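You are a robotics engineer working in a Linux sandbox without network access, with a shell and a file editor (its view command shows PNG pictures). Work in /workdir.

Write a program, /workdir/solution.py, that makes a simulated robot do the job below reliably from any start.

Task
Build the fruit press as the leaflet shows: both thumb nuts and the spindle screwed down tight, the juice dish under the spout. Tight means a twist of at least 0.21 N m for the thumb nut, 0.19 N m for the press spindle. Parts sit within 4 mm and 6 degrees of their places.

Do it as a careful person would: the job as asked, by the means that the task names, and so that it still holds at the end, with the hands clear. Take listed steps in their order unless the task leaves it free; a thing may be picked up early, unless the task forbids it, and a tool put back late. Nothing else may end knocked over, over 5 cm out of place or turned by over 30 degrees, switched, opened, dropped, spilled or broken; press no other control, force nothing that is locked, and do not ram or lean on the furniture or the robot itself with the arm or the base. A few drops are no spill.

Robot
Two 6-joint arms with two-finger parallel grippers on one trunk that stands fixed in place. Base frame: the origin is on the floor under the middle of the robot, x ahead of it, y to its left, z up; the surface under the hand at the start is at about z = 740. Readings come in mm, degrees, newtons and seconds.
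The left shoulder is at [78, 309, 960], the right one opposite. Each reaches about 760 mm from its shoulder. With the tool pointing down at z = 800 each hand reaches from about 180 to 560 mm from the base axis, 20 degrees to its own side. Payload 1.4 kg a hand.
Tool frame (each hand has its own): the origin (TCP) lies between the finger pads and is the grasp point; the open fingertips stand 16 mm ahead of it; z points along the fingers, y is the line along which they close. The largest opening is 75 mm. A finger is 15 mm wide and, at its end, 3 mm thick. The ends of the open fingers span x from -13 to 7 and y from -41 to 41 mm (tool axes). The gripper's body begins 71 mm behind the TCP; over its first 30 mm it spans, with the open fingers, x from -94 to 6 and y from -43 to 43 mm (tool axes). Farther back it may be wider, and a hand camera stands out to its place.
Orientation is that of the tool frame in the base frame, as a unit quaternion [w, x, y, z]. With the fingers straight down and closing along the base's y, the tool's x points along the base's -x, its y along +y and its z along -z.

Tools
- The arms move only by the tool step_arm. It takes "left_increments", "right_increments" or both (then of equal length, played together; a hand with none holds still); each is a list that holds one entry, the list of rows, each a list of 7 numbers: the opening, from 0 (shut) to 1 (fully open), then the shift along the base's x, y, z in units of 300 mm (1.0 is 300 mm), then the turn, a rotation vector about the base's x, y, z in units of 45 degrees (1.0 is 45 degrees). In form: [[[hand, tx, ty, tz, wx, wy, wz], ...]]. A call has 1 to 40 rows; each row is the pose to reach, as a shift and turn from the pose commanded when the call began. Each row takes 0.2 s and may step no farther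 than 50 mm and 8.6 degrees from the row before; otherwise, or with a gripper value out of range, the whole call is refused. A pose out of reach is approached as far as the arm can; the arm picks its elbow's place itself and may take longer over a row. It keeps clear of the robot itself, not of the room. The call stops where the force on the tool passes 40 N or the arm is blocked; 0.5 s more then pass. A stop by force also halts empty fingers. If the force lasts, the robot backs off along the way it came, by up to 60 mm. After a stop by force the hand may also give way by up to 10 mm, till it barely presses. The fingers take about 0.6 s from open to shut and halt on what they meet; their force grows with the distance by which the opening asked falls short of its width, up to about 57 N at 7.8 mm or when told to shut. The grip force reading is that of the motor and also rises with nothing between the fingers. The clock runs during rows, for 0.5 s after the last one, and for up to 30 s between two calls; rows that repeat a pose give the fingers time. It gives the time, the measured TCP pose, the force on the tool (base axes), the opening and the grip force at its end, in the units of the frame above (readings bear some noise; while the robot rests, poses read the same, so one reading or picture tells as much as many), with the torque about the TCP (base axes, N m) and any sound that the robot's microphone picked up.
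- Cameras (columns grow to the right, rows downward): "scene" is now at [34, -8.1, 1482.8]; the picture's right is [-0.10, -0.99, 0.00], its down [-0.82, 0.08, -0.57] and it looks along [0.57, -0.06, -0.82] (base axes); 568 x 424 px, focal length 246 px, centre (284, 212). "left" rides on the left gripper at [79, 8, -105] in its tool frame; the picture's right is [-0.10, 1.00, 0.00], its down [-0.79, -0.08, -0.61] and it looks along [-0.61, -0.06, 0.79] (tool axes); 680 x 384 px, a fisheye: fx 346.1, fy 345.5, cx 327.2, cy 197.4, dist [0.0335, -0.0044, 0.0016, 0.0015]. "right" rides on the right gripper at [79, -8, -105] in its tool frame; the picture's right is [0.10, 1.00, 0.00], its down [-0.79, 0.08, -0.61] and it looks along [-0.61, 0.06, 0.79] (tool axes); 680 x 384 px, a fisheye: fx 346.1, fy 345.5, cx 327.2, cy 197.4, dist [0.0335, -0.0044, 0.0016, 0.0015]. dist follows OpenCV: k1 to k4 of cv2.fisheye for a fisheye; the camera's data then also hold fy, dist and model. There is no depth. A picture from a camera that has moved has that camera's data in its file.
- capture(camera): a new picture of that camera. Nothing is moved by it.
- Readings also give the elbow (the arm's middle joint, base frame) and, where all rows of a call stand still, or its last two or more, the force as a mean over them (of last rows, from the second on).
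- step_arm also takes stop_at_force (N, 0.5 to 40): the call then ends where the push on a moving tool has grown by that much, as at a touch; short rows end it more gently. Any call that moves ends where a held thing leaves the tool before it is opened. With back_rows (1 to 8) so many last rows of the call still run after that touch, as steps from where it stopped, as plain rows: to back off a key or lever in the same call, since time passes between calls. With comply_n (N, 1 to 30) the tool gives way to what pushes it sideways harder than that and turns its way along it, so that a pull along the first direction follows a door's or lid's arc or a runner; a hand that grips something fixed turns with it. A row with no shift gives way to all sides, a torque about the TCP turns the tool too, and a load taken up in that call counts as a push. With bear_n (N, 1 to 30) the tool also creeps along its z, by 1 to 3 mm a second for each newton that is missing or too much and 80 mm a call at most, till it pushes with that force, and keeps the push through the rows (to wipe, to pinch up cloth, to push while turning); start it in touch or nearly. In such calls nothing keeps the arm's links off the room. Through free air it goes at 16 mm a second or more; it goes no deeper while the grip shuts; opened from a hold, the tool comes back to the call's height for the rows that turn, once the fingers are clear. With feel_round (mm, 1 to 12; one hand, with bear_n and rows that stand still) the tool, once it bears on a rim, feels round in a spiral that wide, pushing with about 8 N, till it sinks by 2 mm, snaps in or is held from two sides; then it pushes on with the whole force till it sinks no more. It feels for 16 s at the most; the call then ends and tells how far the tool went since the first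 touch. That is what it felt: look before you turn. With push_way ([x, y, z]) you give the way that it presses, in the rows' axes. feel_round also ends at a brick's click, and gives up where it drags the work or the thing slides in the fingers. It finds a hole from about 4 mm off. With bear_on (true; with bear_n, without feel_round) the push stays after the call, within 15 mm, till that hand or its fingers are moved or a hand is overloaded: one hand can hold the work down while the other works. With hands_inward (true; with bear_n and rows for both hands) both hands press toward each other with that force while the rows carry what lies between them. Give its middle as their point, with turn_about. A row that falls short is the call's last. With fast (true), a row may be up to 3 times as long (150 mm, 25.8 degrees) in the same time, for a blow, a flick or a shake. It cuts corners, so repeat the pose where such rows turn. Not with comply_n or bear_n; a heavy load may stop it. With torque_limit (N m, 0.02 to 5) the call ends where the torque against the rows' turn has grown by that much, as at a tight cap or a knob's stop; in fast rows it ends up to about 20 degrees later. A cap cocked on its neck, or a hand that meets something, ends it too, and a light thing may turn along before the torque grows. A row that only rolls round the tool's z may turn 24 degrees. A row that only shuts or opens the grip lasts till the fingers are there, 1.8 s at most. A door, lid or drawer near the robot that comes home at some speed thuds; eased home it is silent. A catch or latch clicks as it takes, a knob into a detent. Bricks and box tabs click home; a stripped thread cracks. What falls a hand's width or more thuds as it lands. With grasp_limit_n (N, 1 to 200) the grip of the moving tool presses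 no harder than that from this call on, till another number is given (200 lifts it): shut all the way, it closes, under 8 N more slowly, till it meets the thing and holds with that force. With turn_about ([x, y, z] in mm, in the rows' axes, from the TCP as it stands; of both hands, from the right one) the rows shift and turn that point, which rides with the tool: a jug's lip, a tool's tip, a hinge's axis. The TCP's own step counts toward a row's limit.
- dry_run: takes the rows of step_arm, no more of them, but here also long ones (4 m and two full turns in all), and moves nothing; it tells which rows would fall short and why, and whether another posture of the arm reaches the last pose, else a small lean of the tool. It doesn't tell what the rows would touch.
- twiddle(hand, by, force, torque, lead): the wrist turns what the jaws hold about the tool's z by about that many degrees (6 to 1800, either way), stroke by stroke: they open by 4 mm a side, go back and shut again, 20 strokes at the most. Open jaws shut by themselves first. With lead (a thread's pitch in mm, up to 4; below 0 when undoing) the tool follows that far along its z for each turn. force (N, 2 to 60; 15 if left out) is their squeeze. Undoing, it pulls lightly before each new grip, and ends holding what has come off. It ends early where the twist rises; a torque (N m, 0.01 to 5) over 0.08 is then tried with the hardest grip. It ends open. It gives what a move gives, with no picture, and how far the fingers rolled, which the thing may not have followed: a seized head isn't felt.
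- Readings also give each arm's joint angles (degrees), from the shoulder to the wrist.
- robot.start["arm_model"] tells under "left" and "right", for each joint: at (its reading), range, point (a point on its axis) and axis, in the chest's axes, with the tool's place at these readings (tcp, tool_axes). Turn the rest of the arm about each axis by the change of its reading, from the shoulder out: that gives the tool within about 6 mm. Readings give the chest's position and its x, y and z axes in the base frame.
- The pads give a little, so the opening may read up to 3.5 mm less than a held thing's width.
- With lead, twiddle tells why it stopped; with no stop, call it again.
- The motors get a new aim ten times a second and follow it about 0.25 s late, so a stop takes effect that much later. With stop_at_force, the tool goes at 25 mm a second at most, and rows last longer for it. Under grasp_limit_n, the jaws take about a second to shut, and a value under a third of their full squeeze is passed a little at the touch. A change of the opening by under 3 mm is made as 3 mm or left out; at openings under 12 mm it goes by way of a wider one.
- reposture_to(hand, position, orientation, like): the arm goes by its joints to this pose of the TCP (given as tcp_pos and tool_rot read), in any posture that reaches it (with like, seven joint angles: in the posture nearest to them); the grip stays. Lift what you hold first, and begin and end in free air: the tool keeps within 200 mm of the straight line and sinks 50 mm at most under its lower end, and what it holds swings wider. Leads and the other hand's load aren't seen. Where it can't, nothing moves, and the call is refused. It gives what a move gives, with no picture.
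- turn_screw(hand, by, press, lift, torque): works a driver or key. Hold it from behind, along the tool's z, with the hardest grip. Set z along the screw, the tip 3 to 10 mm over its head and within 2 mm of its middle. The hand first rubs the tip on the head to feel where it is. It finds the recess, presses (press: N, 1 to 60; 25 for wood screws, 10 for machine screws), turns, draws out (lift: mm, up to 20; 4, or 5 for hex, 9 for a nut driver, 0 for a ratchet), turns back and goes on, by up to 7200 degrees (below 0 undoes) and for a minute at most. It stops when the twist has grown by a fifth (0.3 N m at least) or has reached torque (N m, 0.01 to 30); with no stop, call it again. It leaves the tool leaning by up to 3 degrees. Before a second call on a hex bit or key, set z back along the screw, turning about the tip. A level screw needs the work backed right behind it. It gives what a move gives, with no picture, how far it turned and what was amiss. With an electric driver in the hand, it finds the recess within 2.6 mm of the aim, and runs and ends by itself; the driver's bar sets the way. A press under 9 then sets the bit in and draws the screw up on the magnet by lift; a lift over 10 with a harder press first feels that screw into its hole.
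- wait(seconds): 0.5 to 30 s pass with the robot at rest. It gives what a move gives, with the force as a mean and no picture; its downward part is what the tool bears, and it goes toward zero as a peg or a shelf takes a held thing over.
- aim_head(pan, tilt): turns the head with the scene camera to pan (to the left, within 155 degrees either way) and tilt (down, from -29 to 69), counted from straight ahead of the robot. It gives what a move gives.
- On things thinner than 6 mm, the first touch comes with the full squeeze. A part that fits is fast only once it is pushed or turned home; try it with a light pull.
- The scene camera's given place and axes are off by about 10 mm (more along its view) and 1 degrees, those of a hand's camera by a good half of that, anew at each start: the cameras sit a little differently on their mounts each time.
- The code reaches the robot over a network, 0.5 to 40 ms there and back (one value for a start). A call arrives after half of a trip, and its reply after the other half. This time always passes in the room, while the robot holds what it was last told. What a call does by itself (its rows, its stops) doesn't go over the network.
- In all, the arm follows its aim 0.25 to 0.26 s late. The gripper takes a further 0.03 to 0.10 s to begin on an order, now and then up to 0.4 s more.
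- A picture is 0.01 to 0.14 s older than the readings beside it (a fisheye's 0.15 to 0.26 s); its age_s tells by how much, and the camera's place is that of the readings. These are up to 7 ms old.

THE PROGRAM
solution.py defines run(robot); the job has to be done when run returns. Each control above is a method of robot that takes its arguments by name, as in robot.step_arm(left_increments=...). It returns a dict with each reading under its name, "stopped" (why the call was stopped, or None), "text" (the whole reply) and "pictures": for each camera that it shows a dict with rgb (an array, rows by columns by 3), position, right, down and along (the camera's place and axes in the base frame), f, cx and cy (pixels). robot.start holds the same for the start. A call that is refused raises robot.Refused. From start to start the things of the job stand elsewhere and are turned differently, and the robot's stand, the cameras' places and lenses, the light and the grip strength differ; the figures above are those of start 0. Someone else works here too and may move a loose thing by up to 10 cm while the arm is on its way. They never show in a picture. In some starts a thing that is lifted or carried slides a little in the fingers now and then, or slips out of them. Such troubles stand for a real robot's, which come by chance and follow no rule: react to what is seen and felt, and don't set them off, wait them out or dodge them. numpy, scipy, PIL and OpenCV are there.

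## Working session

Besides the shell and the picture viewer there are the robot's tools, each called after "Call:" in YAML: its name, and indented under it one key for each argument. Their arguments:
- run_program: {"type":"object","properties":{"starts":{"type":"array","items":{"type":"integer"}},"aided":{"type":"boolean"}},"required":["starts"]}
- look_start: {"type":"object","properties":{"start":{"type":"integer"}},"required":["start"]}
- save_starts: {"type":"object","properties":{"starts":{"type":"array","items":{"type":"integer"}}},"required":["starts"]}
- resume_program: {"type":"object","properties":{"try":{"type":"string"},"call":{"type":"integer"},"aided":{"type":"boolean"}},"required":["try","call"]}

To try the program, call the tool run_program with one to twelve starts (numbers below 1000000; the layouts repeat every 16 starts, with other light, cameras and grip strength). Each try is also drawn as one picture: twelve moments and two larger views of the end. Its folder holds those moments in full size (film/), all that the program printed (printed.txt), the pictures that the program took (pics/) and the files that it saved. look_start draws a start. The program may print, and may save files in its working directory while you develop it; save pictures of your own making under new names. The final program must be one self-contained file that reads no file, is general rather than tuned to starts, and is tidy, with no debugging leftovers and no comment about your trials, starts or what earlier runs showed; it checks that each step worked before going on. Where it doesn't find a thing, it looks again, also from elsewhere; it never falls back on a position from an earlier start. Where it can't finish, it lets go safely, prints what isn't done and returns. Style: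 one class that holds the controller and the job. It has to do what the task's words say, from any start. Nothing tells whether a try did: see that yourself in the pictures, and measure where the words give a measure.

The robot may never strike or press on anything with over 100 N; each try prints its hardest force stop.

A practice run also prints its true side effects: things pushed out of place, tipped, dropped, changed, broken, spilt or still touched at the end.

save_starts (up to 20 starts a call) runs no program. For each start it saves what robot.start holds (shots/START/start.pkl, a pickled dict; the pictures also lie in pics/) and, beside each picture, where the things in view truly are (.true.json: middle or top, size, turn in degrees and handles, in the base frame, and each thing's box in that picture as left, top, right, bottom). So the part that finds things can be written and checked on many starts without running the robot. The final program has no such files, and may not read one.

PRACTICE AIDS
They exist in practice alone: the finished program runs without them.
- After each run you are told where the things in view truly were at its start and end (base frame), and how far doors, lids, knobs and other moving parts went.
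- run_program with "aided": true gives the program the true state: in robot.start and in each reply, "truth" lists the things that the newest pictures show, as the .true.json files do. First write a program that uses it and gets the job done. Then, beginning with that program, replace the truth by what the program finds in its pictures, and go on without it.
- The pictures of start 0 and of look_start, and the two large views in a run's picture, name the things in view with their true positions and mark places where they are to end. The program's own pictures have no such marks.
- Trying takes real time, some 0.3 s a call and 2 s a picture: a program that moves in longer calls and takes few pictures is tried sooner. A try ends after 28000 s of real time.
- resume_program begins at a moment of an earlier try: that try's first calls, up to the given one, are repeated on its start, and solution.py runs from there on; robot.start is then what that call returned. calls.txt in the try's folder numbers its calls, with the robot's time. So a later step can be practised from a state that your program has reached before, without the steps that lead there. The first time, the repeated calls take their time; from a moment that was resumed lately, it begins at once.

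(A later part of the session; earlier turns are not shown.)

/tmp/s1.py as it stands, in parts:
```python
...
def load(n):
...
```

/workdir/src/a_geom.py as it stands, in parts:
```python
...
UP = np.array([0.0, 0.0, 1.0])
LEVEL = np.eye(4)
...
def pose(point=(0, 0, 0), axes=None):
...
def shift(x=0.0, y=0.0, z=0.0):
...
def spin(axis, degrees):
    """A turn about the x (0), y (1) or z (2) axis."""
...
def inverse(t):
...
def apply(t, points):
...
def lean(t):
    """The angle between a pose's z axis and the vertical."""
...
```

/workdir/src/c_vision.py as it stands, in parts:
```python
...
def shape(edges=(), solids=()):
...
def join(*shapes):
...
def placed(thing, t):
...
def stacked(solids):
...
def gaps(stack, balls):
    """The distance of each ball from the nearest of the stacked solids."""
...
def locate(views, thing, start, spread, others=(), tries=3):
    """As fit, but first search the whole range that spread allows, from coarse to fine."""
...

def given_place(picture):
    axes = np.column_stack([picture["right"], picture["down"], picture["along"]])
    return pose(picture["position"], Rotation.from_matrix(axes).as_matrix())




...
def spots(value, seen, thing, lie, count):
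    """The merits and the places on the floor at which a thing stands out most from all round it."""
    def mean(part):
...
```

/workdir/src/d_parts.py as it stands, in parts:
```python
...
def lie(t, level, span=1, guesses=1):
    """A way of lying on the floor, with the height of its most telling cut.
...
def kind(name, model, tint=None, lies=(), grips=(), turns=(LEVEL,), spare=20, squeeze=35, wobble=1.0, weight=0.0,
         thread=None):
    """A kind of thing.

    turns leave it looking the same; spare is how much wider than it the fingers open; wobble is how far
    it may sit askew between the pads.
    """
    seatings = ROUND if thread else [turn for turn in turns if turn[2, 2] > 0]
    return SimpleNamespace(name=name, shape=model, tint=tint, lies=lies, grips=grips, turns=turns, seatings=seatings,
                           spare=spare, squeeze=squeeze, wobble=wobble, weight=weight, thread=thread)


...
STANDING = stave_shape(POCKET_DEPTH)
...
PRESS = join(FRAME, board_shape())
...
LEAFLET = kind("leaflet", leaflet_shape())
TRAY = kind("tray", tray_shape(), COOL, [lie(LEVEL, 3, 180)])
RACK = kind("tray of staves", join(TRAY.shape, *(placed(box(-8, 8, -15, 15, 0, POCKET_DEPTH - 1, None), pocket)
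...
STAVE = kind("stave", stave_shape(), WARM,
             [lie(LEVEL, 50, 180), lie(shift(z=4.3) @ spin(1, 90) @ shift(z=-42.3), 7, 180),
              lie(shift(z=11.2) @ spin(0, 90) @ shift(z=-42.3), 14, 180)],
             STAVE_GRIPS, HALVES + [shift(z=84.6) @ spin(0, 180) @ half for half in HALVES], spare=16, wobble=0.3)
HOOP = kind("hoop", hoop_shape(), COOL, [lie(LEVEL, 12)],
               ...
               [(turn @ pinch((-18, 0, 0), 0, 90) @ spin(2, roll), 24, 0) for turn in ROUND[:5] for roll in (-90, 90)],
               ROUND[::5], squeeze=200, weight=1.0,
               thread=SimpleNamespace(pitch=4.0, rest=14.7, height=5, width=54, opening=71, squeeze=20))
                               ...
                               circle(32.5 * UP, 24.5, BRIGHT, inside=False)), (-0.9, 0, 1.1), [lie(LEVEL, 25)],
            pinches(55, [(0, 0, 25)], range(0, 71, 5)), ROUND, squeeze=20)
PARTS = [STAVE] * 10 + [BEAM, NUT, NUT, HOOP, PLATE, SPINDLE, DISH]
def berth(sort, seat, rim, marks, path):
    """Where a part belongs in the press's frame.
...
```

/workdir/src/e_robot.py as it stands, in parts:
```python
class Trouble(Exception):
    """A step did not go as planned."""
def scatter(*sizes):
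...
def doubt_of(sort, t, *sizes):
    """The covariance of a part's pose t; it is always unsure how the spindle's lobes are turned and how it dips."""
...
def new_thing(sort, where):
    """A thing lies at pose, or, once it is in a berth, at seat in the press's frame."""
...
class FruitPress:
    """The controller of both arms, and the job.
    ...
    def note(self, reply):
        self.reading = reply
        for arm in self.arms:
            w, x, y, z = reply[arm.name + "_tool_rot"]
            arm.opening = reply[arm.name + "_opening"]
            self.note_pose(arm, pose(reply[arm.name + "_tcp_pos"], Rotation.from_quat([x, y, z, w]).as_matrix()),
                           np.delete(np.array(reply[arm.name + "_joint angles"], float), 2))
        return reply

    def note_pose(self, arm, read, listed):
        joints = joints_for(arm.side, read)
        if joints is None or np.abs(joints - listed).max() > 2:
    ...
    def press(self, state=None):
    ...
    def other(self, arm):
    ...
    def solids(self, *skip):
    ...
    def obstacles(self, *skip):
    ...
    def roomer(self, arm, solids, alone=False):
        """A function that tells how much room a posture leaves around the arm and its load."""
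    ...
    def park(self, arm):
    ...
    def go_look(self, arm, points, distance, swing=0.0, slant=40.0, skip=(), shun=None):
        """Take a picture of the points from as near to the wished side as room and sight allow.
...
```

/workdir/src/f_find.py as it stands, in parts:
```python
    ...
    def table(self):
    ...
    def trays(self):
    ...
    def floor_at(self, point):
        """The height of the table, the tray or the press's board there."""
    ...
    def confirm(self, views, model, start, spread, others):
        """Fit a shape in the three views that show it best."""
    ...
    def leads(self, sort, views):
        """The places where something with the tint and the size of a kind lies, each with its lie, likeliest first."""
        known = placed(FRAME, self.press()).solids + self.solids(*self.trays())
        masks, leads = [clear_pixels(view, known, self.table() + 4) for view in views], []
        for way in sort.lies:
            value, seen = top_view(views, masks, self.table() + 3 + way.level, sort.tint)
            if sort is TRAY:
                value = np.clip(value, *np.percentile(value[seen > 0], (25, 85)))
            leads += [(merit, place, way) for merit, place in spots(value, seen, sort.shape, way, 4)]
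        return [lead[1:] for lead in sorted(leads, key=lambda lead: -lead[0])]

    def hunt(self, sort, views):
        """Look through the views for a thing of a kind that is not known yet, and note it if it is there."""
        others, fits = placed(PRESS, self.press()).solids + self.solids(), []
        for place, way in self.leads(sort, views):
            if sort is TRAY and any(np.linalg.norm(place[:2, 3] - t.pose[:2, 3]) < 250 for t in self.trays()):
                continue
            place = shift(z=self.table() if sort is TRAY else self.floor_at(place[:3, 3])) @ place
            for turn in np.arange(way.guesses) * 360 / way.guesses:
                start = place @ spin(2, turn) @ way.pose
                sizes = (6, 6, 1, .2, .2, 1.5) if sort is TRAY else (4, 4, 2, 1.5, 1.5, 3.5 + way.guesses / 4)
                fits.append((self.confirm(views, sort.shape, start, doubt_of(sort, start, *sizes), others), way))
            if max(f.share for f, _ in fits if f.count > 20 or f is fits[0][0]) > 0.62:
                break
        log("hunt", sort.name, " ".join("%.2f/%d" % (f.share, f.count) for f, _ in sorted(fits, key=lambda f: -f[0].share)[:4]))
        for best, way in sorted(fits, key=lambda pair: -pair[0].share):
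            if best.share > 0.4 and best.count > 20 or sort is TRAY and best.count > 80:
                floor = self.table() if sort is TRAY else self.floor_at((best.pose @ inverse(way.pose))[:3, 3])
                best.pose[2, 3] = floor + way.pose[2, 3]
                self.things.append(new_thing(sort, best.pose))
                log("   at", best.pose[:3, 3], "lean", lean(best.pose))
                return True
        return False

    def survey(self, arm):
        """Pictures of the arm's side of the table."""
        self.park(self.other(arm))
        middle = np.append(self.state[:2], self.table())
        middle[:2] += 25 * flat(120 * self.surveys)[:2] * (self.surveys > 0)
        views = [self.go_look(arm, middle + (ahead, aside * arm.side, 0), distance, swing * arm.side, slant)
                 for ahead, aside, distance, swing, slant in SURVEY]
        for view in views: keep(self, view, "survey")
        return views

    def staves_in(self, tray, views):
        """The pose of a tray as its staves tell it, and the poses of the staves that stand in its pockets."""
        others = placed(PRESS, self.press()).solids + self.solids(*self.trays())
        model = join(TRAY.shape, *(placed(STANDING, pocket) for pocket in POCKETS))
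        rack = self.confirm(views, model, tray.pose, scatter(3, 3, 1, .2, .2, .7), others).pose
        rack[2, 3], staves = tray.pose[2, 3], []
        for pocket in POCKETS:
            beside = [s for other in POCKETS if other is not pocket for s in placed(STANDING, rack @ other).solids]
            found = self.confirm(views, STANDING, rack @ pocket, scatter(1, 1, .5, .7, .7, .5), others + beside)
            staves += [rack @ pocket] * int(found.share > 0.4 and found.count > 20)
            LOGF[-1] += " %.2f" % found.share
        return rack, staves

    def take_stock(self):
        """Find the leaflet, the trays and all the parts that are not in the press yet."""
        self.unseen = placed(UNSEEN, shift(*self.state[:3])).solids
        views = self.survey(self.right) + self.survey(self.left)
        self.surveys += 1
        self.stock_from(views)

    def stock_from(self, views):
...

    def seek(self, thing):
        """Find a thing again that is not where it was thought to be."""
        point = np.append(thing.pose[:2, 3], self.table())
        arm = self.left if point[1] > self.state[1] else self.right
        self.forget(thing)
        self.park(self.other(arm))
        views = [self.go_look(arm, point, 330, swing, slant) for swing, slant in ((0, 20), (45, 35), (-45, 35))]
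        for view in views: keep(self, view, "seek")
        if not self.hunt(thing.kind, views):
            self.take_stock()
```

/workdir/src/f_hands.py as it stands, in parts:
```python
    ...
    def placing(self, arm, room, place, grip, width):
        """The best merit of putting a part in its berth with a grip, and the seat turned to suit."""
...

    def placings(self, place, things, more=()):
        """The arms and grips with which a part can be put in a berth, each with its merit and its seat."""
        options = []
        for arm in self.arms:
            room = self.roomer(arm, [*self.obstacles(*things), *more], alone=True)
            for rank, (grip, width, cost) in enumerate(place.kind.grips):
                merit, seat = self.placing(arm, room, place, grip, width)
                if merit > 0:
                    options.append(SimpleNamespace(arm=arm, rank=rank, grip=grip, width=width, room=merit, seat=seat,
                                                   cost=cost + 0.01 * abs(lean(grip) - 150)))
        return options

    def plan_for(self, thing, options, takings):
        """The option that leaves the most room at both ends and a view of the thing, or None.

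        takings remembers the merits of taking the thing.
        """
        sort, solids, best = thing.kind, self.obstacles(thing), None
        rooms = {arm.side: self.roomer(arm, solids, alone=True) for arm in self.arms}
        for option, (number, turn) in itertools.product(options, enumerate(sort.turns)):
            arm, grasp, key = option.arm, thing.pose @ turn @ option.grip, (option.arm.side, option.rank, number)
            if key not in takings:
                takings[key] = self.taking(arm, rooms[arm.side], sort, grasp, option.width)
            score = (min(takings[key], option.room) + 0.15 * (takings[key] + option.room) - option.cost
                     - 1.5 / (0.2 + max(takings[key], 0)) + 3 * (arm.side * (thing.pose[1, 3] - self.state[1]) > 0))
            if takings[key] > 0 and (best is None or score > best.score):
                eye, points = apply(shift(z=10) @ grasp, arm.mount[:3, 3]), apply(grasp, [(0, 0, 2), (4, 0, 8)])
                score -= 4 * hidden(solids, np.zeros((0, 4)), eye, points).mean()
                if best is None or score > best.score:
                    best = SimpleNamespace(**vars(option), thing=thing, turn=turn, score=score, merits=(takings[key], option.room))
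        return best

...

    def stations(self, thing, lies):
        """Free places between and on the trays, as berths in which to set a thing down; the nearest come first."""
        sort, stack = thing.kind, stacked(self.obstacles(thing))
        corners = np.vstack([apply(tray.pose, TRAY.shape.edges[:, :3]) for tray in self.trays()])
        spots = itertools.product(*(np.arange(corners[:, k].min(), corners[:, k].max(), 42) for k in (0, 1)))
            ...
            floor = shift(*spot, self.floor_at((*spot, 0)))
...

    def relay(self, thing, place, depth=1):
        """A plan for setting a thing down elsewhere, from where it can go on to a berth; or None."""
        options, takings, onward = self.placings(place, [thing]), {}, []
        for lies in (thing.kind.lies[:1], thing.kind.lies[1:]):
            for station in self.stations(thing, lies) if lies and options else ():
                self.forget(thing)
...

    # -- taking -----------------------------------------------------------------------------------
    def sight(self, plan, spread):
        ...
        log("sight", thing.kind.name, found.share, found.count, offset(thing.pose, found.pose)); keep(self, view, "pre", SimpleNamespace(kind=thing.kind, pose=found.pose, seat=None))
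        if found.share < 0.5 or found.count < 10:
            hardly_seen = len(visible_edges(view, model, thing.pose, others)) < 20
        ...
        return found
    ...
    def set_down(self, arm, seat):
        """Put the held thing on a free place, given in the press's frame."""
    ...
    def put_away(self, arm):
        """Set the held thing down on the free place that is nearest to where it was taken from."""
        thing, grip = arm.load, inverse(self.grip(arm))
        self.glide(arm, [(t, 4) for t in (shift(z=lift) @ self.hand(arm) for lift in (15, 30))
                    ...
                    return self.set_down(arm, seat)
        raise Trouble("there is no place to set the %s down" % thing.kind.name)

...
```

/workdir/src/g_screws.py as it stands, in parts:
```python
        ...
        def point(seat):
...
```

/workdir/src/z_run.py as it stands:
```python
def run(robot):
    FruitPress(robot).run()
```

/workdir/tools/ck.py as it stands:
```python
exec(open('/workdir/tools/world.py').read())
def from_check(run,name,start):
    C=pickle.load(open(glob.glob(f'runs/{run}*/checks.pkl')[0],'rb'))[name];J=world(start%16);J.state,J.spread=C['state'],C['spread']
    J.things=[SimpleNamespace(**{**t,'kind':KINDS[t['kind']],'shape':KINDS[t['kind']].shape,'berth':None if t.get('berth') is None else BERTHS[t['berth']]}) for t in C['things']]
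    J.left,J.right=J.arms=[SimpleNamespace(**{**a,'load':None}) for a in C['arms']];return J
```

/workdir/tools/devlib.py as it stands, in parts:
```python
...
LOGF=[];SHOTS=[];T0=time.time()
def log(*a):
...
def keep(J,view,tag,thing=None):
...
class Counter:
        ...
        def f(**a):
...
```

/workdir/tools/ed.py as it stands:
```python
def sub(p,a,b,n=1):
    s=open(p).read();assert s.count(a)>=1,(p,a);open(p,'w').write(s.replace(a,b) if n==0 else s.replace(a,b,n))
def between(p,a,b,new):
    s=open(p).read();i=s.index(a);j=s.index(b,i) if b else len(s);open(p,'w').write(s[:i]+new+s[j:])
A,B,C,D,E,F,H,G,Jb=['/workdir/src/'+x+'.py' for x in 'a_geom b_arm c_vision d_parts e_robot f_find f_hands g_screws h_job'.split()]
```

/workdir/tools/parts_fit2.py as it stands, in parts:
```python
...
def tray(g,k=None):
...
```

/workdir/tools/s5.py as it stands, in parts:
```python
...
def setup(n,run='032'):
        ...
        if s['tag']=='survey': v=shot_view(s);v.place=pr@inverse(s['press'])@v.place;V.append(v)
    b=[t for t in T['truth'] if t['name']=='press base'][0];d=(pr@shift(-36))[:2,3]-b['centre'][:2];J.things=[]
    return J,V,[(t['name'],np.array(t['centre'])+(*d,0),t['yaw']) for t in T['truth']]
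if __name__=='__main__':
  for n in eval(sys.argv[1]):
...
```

```bash
cd /workdir && python - <<'EOF'
exec(open('tools/ed.py').read())
between(H,'    def placings(','    def plan_for(','''    def placings(self, place, things, more=(), usable=None):
        """The arms and grips with which a part can be put in a berth, each with its merit and its seat."""
        options = []
        for arm in self.arms:
            room = self.roomer(arm, [*self.obstacles(*things), *more], alone=True)
            for rank, (grip, width, cost) in enumerate(place.kind.grips):
                if usable is None or (arm.side, rank) in usable:
                    merit, seat = self.placing(arm, room, place, grip, width)
                    options += [SimpleNamespace(arm=arm, rank=rank, grip=grip, width=width, room=merit, seat=seat,
                                                cost=cost + 0.01 * abs(lean(grip) - 150))] * int(merit > 0)
        return options

''')
between(H,'    def relay(','    # -- taking ---','''    def relay(self, thing, place):
        """A plan for setting a thing down elsewhere, from where it can go on to a berth in one or two moves."""
        sort, takings = thing.kind, {}
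        anyhow = [SimpleNamespace(arm=arm, rank=rank, grip=grip, width=width, room=0, cost=0)
                  for arm in self.arms for rank, (grip, width, _) in enumerate(sort.grips)]
        self.plan_for(thing, anyhow, takings)
        usable = {key[:2] for key, merit in takings.items() if merit > 0}
        goals, plans = [self.placings(place, [thing])], []
        for station in self.stations(thing) if usable else ():
            plan = self.plan_for(thing, self.placings(station, [thing], usable=usable), takings)
            plans += [(plan, self.press() @ station.seat)] * int(plan is not None and plan.room > 0.8)
            if len(plans) == 60:
                break
        uprights = [station for station in self.stations(thing) if lean(station.seat) < 1]
        goals.append([option for station in uprights[::1 + len(uprights) // 6] for option in self.placings(station, [thing])])
        for options in goals:
            onward = [(self.plan_for(thing, options, {}, rest), plan) for plan, rest in plans]
            pairs = [(min(then.score, plan.score + 6), plan) for then, plan in onward if then]
            if pairs:
                return max(pairs, key=lambda pair: pair[0])[1]
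        return None

''')
between(H,'    def stations(','    def relay(','''    def stations(self, thing):
        """Free places on and between the trays, as berths in which to set a thing down; those for standing first."""
        sort, stack, random = thing.kind, stacked(self.obstacles(thing)), np.random.default_rng(len(self.things))
        corners = np.vstack([apply(tray.pose, TRAY.shape.edges[:, :3])[:, :2] for tray in self.trays()])
        for way in sort.lies:
            for spot in random.uniform(corners.min(axis=0), corners.max(axis=0), (250, 2)):
                floor = shift(*spot, self.floor_at((*spot, 0)))
                rest = floor @ spin(2, random.uniform(0, 360)) @ way.pose
                ground = np.vstack([apply(rest, sort.shape.edges[:, :3])[:, :2], spot])
                if gaps(stack, np.insert(ground, [2, 2], [floor[2, 3] + 12, 0], axis=1)).min() > 11:
                    yield berth(sort, inverse(self.press()) @ rest, 0, [], np.outer((20, 0), UP))

''')
sub(H,'def plan_for(self, thing, options, takings):','def plan_for(self, thing, options, takings, where=None):')
sub(H,'''takings remembers the merits of taking the thing.
        """
''','''takings remembers the merits of taking the thing; where is a pose to suppose for it.
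        """
        where = thing.pose if where is None else where
''')
sub(H,'option.arm, thing.pose @ turn @ option.grip,','option.arm, where @ turn @ option.grip,')
sub(H,'3 * (arm.side * (thing.pose[1, 3] - self.state[1]) > 0))','3 * (arm.side * (where[1, 3] - self.state[1]) > 0))')
between(H,'        for lies in (thing.kind.lies[:1], thing.kind.lies[1:]):\n            for station in self.stations(thing, lies) if lies else ():','        raise Trouble("there is no place','''        for station in sorted(self.stations(thing), key=lambda s: lean(s.seat) + self.distance(s.seat, thing) / 10):
            merit, seat = self.placing(arm, room, station, grip, arm.opening + 5)
            if merit > 1:
                return self.set_down(arm, seat)
''')
sub(H,'self.distance(s.seat, thing) / 10','np.linalg.norm((s.seat - origin)[:2, 3]) / 10')
sub(H,'thing, grip = arm.load, inverse(self.grip(arm))','thing, grip, origin = arm.load, inverse(self.grip(arm)), inverse(self.press()) @ arm.load.pose')
EOF
export OMP_NUM_THREADS=1 OPENBLAS_NUM_THREADS=1; (timeout 550 python /tmp/r1.py a > /tmp/o6.txt 2>&1 & timeout 550 python /tmp/r1.py b > /tmp/o14.txt 2>&1; wait); cat /tmp/o6.txt /tmp/o14.txt
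```

```text
r t0 w30 z14 4/6 -> (384,40) lean 0 | l t20 w30 z14 5/6 -> (517,110) lean 0 33s
slot 180.0
(450, 300, 0) l t90 w23 z42 0/3 -> (470,-31) lean 0 0s
(450, 300, 90) l t90 w23 z74 1/3 -> (470,-31) lean 0 1s
(630, 200, 20) NONE 3s
slot 180.0
(450, 300, 45) l t90 w23 z42 0/3 -> (470,-31) lean 0 0s
(425, 60, 90) l t70 w23 z42 1/2 -> (470,-31) lean 0 1s
(630, 150, 100) NONE 4s
(420, -40, 10) l t50 w23 z74 2/2 -> (470,-31) lean 0 1s
```

```bash
cd /workdir && grep -h "sight\|hunt" runs/038_start4/out.txt runs/037_start4/out.txt | cut -c1-100 | head; grep -h "hunt juice\|hunt spindle" runs/039_start{32,35,37,38,46}/out.txt | cut -c1-70 | head -20; python - <<'EOF'
exec(open('tools/ed.py').read())
between(F,'    def hunt(','    def survey(','''    def guesses(self, sort, views):
        """Fits of a kind of thing at the places where one may lie, each with its lie, the best first."""
        others, fits = placed(PRESS, self.press()).solids + self.solids(), []
        for place, way in self.leads(sort, views):
            if sort is TRAY and any(np.linalg.norm(place[:2, 3] - t.pose[:2, 3]) < 250 for t in self.trays()):
                continue
            place = shift(z=self.table() if sort is TRAY else self.floor_at(place[:3, 3])) @ place
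            starts = [place @ spin(2, 360 * k / way.guesses) @ way.pose for k in range(way.guesses)]
            sizes = (6, 6, 1, .2, .2, 1.5) if sort is TRAY else (4, 4, 2, 1.5, 1.5, 3.5 + way.guesses / 4)
            fits.append((max((self.confirm(views, sort.shape, start, doubt_of(sort, start, *sizes), others)
                              for start in starts), key=evidence), way))
            if fits[-1][0].share > sort.least + 0.08 and fits[-1][0].count > 80:
                break
        log("hunt", sort.name, " ".join("%.2f/%d" % (f.share, f.count) for f, _ in sorted(fits, key=lambda f: -evidence(f[0]))[:4]))
        return sorted(fits, key=lambda pair: -evidence(pair[0]))

    def look_round(self, point, distance):
        """Pictures of a point on the table from three sides."""
        arm = self.left if point[1] > self.state[1] else self.right
        self.park(self.other(arm))
        views = [self.go_look(arm, point, distance, swing, slant) for swing, slant in ((0, 20), (45, 35), (-45, 35))]
        for view in views: keep(self, view, "seek")
        return views

    def closer(self, sort, guess):
        """The fit of a thing in pictures from near by, or None if they don't bear the guess out."""
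        views = self.look_round(apply(guess.pose, sort.shape.edges[:, :3]).mean(axis=0), 220)
        others, spread = placed(PRESS, self.press()).solids + self.solids(), doubt_of(sort, guess.pose, 3, 3, 2, 2, 2, 3)
        found = self.confirm(views, sort.shape, guess.pose, spread, others)
        fits = [locate([view], sort.shape, found.pose, spread / 3, others) for view in views]
        count = sum(f.count for f in fits)
        log("closer", found.share, [(round(f.share, 2), f.count) for f in fits])
        return found if count > 50 and count > sort.least * sum(f.count / max(f.share, 0.01) for f in fits) else None

    def hunt(self, sort, views):
        """Look through the views for a thing of a kind that is not known yet, and note it if it is there."""
        for found, way in self.guesses(sort, views)[:4]:
            if found.count < 80 or found.share < sort.least + 0.08:
                found = self.closer(sort, found) if sort is not TRAY and found.share > 0.33 else None
            if found:
                floor = self.table() if sort is TRAY else self.floor_at((found.pose @ inverse(way.pose))[:3, 3])
                found.pose[2, 3] = floor + way.pose[2, 3]
                self.things.append(new_thing(sort, found.pose))
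                log("   at", found.pose[:3, 3], "lean", lean(found.pose))
                return True
        return False

''')
sub(F,'spots(value, seen, sort.shape, way, 4)','spots(value, seen, sort.shape, way, 7 if sort is STAVE else 4)')
between(F,'            found = self.confirm(views, STANDING','        return rack, staves','''            upright, leaning = (self.confirm(views, STANDING, rack @ pocket, scatter(1, 1, .5, tilt, tilt, .5),
                                             others + beside) for tilt in (0.7, 3.5))
            if leaning.share > max(upright.share + 0.12, 0.55) and leaning.count > 40:
                staves.append(leaning.pose)
            elif upright.share > 0.45 and upright.count > 20:
                staves.append(rack @ pocket)
            LOGF[-1] += " %.2f,%.2f" % (upright.share, leaning.share)
''')
sub(F,'''        views = self.survey(self.right) + self.survey(self.left)
''','''        views = self.survey(self.right) + self.survey(self.left)
        for thing in [t for t in self.things if not t.sure]:
            views += self.look_round(np.append(thing.pose[:2, 3], self.table()), 300)
''')
between(F,'\n    def seek(',None,'')
sub(C,'def given_place(','''def evidence(found):
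    """How much a fit speaks for the thing's being there."""
    return (found.share - 0.2) * np.sqrt(found.count)


def given_place(''')
sub(C,'''as_matrix())




''','''as_matrix())


''')
sub(D,'''         thread=None):
    """A kind''','''         least=0.55, thread=None):
    """A kind''')
sub(D,'it may sit askew between the pads.','it may sit askew between the pads; least is the share of its edges that has to be found.')
sub(D,'weight=weight, thread=thread)','weight=weight, least=least, thread=thread)')
sub(D,'spare=16, wobble=0.3)','spare=16, wobble=0.3, least=0.68)')
sub(D,'[lie(LEVEL, 3, 180)])','[lie(LEVEL, 3, 180)], least=0.25)')
sub(D,'ROUND, squeeze=20)','ROUND, squeeze=20, least=0.48)')
sub(D,'squeeze=200, weight=1.0,','squeeze=200, weight=1.0, least=0.52,')
sub(H,'if found.share < 0.5 or found.count < 10:','if found.share < min(thing.kind.least - 0.05, 0.5) or found.count < 10:')
EOF
cat > /tmp/t1.py <<'EOF'
exec(open('/workdir/tools/s5.py').read().split("if __name__")[0])
FruitPress.closer=lambda s,sort,g:(log('CLOSER'),g)[1]
for n in eval(sys.argv[1]):
    t0=time.time();J,V,T=setup(n);LOGF.clear()
    try: J.stock_from(V)
    except Trouble as e: print(e)
    print('--',n,'t %.0f'%(time.time()-t0),'; '.join(l.replace('hunt ','')[:130] for l in LOGF if not l.startswith('   at')))
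    print('   err',' '.join('%s:%.0f'%(k[-4:],min([999]+[np.linalg.norm(t.pose[:2,3]-c[:2]) for t in J.things if k.endswith(t.kind.name)])) for k,c,_ in T if k!='press base'))
EOF
export OMP_NUM_THREADS=1 OPENBLAS_NUM_THREADS=1; (python /tmp/t1.py "[19,21]" > /tmp/o6.txt 2>&1 & python /tmp/t1.py "[22,27]" > /tmp/o14.txt 2>&1; wait); cat /tmp/o6.txt /tmp/o14.txt
```

```text
sight juice dish 1.00 58 [ 5.83  0.09  0.14 -0.34  0.15 -0.67] #0
sight spindle 0.88 66 [ 3.84  0.62 -0.4  -2.01 -0.38  0.28] #0
sight juice dish 0.97 56 [ 5.55  0.1   0.25 -0.33  0.16 -0.59] #10
hunt juice dish 0.95/165
sight juice dish 0.95 55 [ 0.46  0.58  2.66 -0.05 -0.29  0.01] #16
hunt juice dish 0.83/145
sight juice dish 0.97 56 [-0.11  0.31  2.77 -0.02 -0.26 -0.1 ] #22
hunt juice dish 0.89/154
sight juice dish 0.97 56 [ 0.23  0.09  2.84 -0.02 -0.26 -0.14] #28
hunt juice dish 0.80/139
hunt juice dish 0.89/129
hunt spindle 0.61/213 0.48/163 0.47/165 0.44/158
hunt juice dish 0.82/126 0.21/34 0.20/28 0.20/30
hunt spindle 0.56/160 0.50/194 0.50/134 0.48/187
hunt spindle 0.53/41 0.52/42 0.51/41 0.49/167
hunt spindle 0.44/54 0.43/70 0.42/84 0.40/63
hunt spindle 0.57/46 0.55/184 0.48/38 0.46/151
hunt spindle 0.51/79 0.48/62 0.45/51 0.45/70
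hunt spindle 0.56/186 0.52/177 0.46/37 0.44/35
hunt juice dish 0.96/141 0.30/43 0.18/30
hunt spindle 0.46/147 0.43/132 0.40/110 0.39/102
hunt juice dish 0.94/146 0.20/34
hunt spindle 0.89/285 0.74/211 0.69/226 0.66/191
hunt juice dish 0.89/154
hunt spindle 0.85/214 0.83/214 0.43/117 0.40/121
-- 19 t 33 leaflet 0.87 [ 5.76  7.48 -2.56  0.07  0.68  1.35]; tray 0.67/189; tray 0.51/151; pockets 0.81,0.81 0.77,0.77 0.79,0.78 0.72,0.72 0.67,0.63 0.68,0.75 0.82,0.82 0.71,0.75 0.81,0.80 0.69,0.77 0.11,0.11 0.02,0.04 0.; juice dish 0.78/105 0.20/34 0.15/22; spindle 0.64/169; pressing plate 0.80/171; hoop 0.91/234; thumb nut 0.87/86; thumb nut 0.87/110; cross beam 0.94/322
   err tave:3 tave:3 tave:3 tave:3 tave:3 tave:3 tave:3 tave:3 tave:3 tave:3 hoop:2 late:4 beam:3 dish:5  nut:1
-- 21 t 32 leaflet 0.62 [  9.3  -36.34  -0.97   0.04   0.34  -0.69]; tray 0.86/230; tray 0.81/248; pockets 0.80,0.80 0.77,0.75 0.73,0.74 0.81,0.79 0.75,0.74 0.66,0.69 0.76,0.77 0.71,0.73 0.70,0.71 0.70,0.72 0.10,0.07 0.03,0.07 0.; juice dish 0.91/127 0.27/46; spindle 0.67/172; pressing plate 0.79/226; hoop 0.82/205; thumb nut 0.80/101; thumb nut 0.76/64 0.31/13 0.26/30 0.08/4; CLOSER; cross beam 0.93/262
   err tave:5 tave:4 tave:3 tave:3 tave:2 tave:5 tave:4 tave:3 tave:2 tave:1 hoop:1 late:2 beam:3 dish:3  nut:5
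-- 22 t 33 leaflet 0.75 [  4.1  -13.31  -2.04   0.4    0.64   1.81]; tray 0.87/252; tray 0.69/193; pockets 0.75,0.73 0.84,0.83 0.90,0.92 0.75,0.75 0.74,0.72 0.71,0.72 0.77,0.79 0.80,0.82 0.83,0.87 0.67,0.73 0.01,0.04 0.00,0.01 0.; juice dish 0.90/135 0.25/40; spindle 0.87/288; pressing plate 0.82/258; hoop 1.00/239; thumb nut 0.86/108; thumb nut 0.87/73 0.27/21 0.17/15 0.12/15; CLOSER; cross beam 0.87/327
   err tave:11 tave:10 tave:9 tave:8 tave:8 tave:11 tave:9 tave:8 tave:7 tave:7 hoop:8 late:5 beam:7 dish:11  nut:7
-- 27 t 30 leaflet 0.80 [-8.48 -9.48 -1.56  0.01  0.43 -1.48]; tray 0.88/263; tray 0.47/127; pockets 0.66,0.70 0.66,0.72 0.51,0.69 0.66,0.65 0.68,0.69 0.76,0.79 0.69,0.69 0.59,0.64 0.62,0.60 0.66,0.66 0.03,0.06 0.02,0.02 0.; juice dish 0.86/124 0.18/28; spindle 0.73/205; pressing plate 0.81/232; hoop 0.80/210; thumb nut 0.78/94; thumb nut 0.84/106; cross beam 0.81/231
   err tave:4 tave:3 tave:2 tave:2 tave:2 tave:3 tave:3 tave:3 tave:1 tave:1 hoop:3 late:1 beam:2 dish:4  nut:1
```

```bash
cd /workdir && ls && wc -l src/*.py && cat dev/full.py && cat dev/common.py && cat tools/devlib.py && cat tools/mk.py
```

```text
dev
pics
runs
shots
solution.py
src
src_bak1
src_bak2
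start0
tools
view
    96 src/a_geom.py
    99 src/b_arm.py
   426 src/c_vision.py
   198 src/d_parts.py
   342 src/e_robot.py
   185 src/f_find.py
   378 src/f_hands.py
    72 src/g_screws.py
    80 src/h_job.py
     2 src/z_run.py
  1878 total
@guarded
def run(robot):
    J=FruitPress(Counter(robot));J.run();log('END',J.reading['time'])
def get(J,things,seat,path):
    p=J.plan(things,seat,path)
    log('==',p.thing.kind.name,p.arm.name,'w',p.width,'tilt',180-lean(p.grip),'merits',*p.merits,'t',J.reading['time'])
    J.take(p);return p
def begin(robot):
    J=FruitPress(Counter(robot));J.find_press();T=truths(J.robot);dev_things(J,T);L,Rr=J.arms
    J.calibrate(Rr);J.park(Rr);J.calibrate(L);J.things=[];dev_things(J,T)
    log(J.state[:6],J.state[6:42].reshape(-1,6))
    staves=of(J,STAVE);rack=of(J,RACK)[0]
    STAND=stave_shape(POCKET_DEPTH)
    v=J.go_look(L,[t.pose[:3,3]+50*UP for t in staves],330,0,35,skip=staves)
    f=locate([v],join(*[placed(STAND,p) for p in POCKETS]),rack.pose,scatter(8,8,1.5,.3,.3,1.5));log('rack',f.share,offset(rack.pose,f.pose));rack.pose=f.pose
    for t,p in zip(staves,POCKETS): t.pose=rack.pose@p
    check(J,'cal')
    return J
def add_right_things(J,nut2,spin_mid,spin_yaw):
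    n=of(J,NUT)[0];S=n.pose[:3,3]-(395,-308,745)
    J.things.append(new_thing(NUT,shift(nut2[0]+S[0],nut2[1]+S[1],n.pose[2,3])))
def reads(J,a): return 'hand',offset(J.press(),J.hand(a))[:3],'q',a.joints,*state_of(J,a)
def tru(J,names,cam):
    T=J.robot.capture(camera=cam).get('truth');T=(T['things'] if isinstance(T,dict) else T) or []
    return [t for t in T if t['name'].split()[-1] in names]
import pickle,time,traceback
np.set_printoptions(precision=2,suppress=True,linewidth=170)
LOGF=[];SHOTS=[];T0=time.time()
def log(*a):
    LOGF.append(' '.join(('%.2f'%x if isinstance(x,(float,np.floating)) else str(x)) for x in a))
def keep(J,view,tag,thing=None):
    SHOTS.append(dict(tag=tag,arm=view.arm.name,rgb=view.rgb.astype(np.uint8),place=view.place.copy(),lens=view.lens,dist=view.dist,cover=view.cover.astype(np.float32),press=J.press(),hand=J.hand(view.arm),
        kind=thing and thing.kind.name,held=thing and J.where(thing),things=[(t.kind.name,J.where(t)) for t in J.things if t is not thing and t.pose is not None]));LOGF[-1:]=[''.join(LOGF[-1:])+' #%d'%(len(SHOTS)-1)]
def finish():
    open('out.txt','w').write('\n'.join(LOGF)+'\n')
    if SHOTS: pickle.dump(SHOTS,open('shots.pkl','wb'))
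def guarded(f):
    def run(robot):
        try: f(robot)
        except Exception: log(traceback.format_exc());print(traceback.format_exc()[-600:])
        finally: log('real %.0f'%(time.time()-T0));finish()
    return run
def truths(robot):
    T=robot.capture(camera='scene')['truth'];return T['things'] if isinstance(T,dict) else T
KINDS={k.name:k for k in (STAVE,HOOP,PLATE,BEAM,DISH,NUT,SPINDLE,RACK,TRAY,LEAFLET,CADDY)}
def dev_things(J,T):
    d=J.press()@shift(-36);b=[t for t in T if t['name']=='press base'][0];S=shift(*(d[:2,3]-b['centre'][:2]),J.state[2]-813)
    M={'beech stave':STAVE,'steel hoop':HOOP,'pressing plate':PLATE,'cross beam':BEAM,'juice dish':DISH,'thumb nut':NUT};J.things=[]
    for t in T:
        if t['name'] in M: J.things.append(new_thing(M[t['name']],S@shift(*t['centre'][:2],t['foot_top_z'][0])@spin(2,t['yaw']+90)))
    st=[t for t in J.things if t.kind is STAVE];c=np.mean([t.pose[:3,3] for t in st],0)
    J.things.append(new_thing(RACK,pose(c,st[0].pose[:3,:3])@shift(-85.5,0,-5)))
    p=J.things[-1].pose[:3,3];q=J.press()[:3,3]
    J.things.append(new_thing(LEAFLET,shift(q[0]+140,q[1],740)))
def of(J,k): return [t for t in J.things if t.kind is k]
def state_of(J,a): return 'F',np.array(J.reading[a.name+'_contact_force']),'T',np.array(J.reading[a.name+'_ft_torque']),'w',J.reading[a.name+'_opening'],J.reading[a.name+'_grasp_force']
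class Counter:
    def __init__(s,r): s.r=r;s.n=0;s.start=r.start;s.Refused=r.Refused
    def __getattr__(s,k):
        def f(**a):
            s.n+=1;r=getattr(s.r,k)(**a)
            if k!='capture':
                x=[l for l in r['text'].split('\n') if l.strip() and 'allow a turn' not in l and not l.startswith(('time:','left_','right_','chest','head pan','truth'))]
                if x or r['stopped']: log('   [%d %s stopped=%s] '%(s.n,k,r['stopped'])+' | '.join(x)[:400])
            return r
        return f
CHECKS={}
def check(J,name):
    "checkpoint for resume"
    A=[{**a.__dict__,'load':None if a.load is None else [t is a.load for t in J.things].index(True)} for a in J.arms]
    CHECKS[name]=dict(n=J.robot.n,state=J.state.copy(),spread=J.spread.copy(),arms=pickle.loads(pickle.dumps(A)),surveys=J.surveys,things=[({**t.__dict__,'kind':t.kind.name,'shape':None,'berth':t.berth and [t.berth is b for b in BERTHS].index(True)}) for t in J.things])
    log('CHECK',name,'call',J.robot.n,'t',J.reading['time']);pickle.dump(CHECKS,open('checks.pkl','wb'))
def restore(robot):
    import base64,zlib
    C=pickle.loads(zlib.decompress(base64.b64decode(SAVED)));J=FruitPress.__new__(FruitPress);J.robot=Counter(robot);J.robot.n=C['n'];J.state,J.spread=C['state'],C['spread']
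    J.unseen=[];J.surveys=C.get('surveys',1);J.things=[SimpleNamespace(**{'sure':True,**t,'kind':KINDS[t['kind']],'shape':KINDS[t['kind']].shape,'berth':None if t.get('berth') is None else BERTHS[t['berth']]}) for t in C['things']]
    J.left,J.right=J.arms=[SimpleNamespace(**{'burden':0.,'rests':5,'width':0.,**a,'load':None if a['load'] is None else J.things[a['load']]}) for a in C['arms']];J.note(J.robot.wait(seconds=.5));return J
def doubt(J,a):
    f=lambda s:inverse(J.press(s))@J.held(a,s);o=f(J.state);R=np.column_stack([offset(o,f(J.state+.01*e))*100 for e in np.eye(48)]);return np.sqrt(np.diag(R@J.spread@R.T))[:3]
def true_in_press(J,names=None,cam='scene'):
    T=J.robot.capture(camera=cam).get('truth');T=(T['things'] if isinstance(T,dict) else T) or []
    b=[t for t in T if t['name']=='press base']
    if not b: return 'no truth'
    b=b[0];W=inverse(shift(*b['centre'][:2],813)@spin(2,b['yaw']+90)@shift(35))
    return '; '.join('%s %s t%s'%(t['name'].split()[-1],apply(W,t['centre']).round(1),t.get('tilt')) for t in T if t['name']!='press base' and (t['name'].split()[-1] in names if names else t['name']!='beech stave'))
DEVHOOK=None
# mk.py [dev_script [run checkpoint]] : solution.py = src parts + tools/devlib.py + dev script ; no arg = final
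import sys,glob,pickle,base64,zlib,os
s=''.join(open(f).read().rstrip('\n')+('\n\n' if os.path.basename(f)[0]>='e' else '\n\n\n') for f in sorted(glob.glob('/workdir/src/[a-y]_*.py')))
if len(sys.argv)>1:
    s+='\n'+open('/workdir/tools/devlib.py').read()+'\n'+open('/workdir/dev/common.py').read()+'\n'+open(sys.argv[1]).read()
    if len(sys.argv)>2:
        d=glob.glob('/workdir/runs/'+sys.argv[2]+'*')[0];C=pickle.load(open(d+'/checks.pkl','rb'))[sys.argv[3]];print('resume',os.path.basename(d),'call',C['n'])
        s+='\nSAVED=%r\n'%base64.b64encode(zlib.compress(pickle.dumps(C)))
else: s=s.rstrip('\n')+'\n\n\n'+open('/workdir/src/z_run.py').read()
open('/workdir/solution.py','w').write(s);compile(s,'solution.py','exec');print(s.count('\n'),'lines')
```

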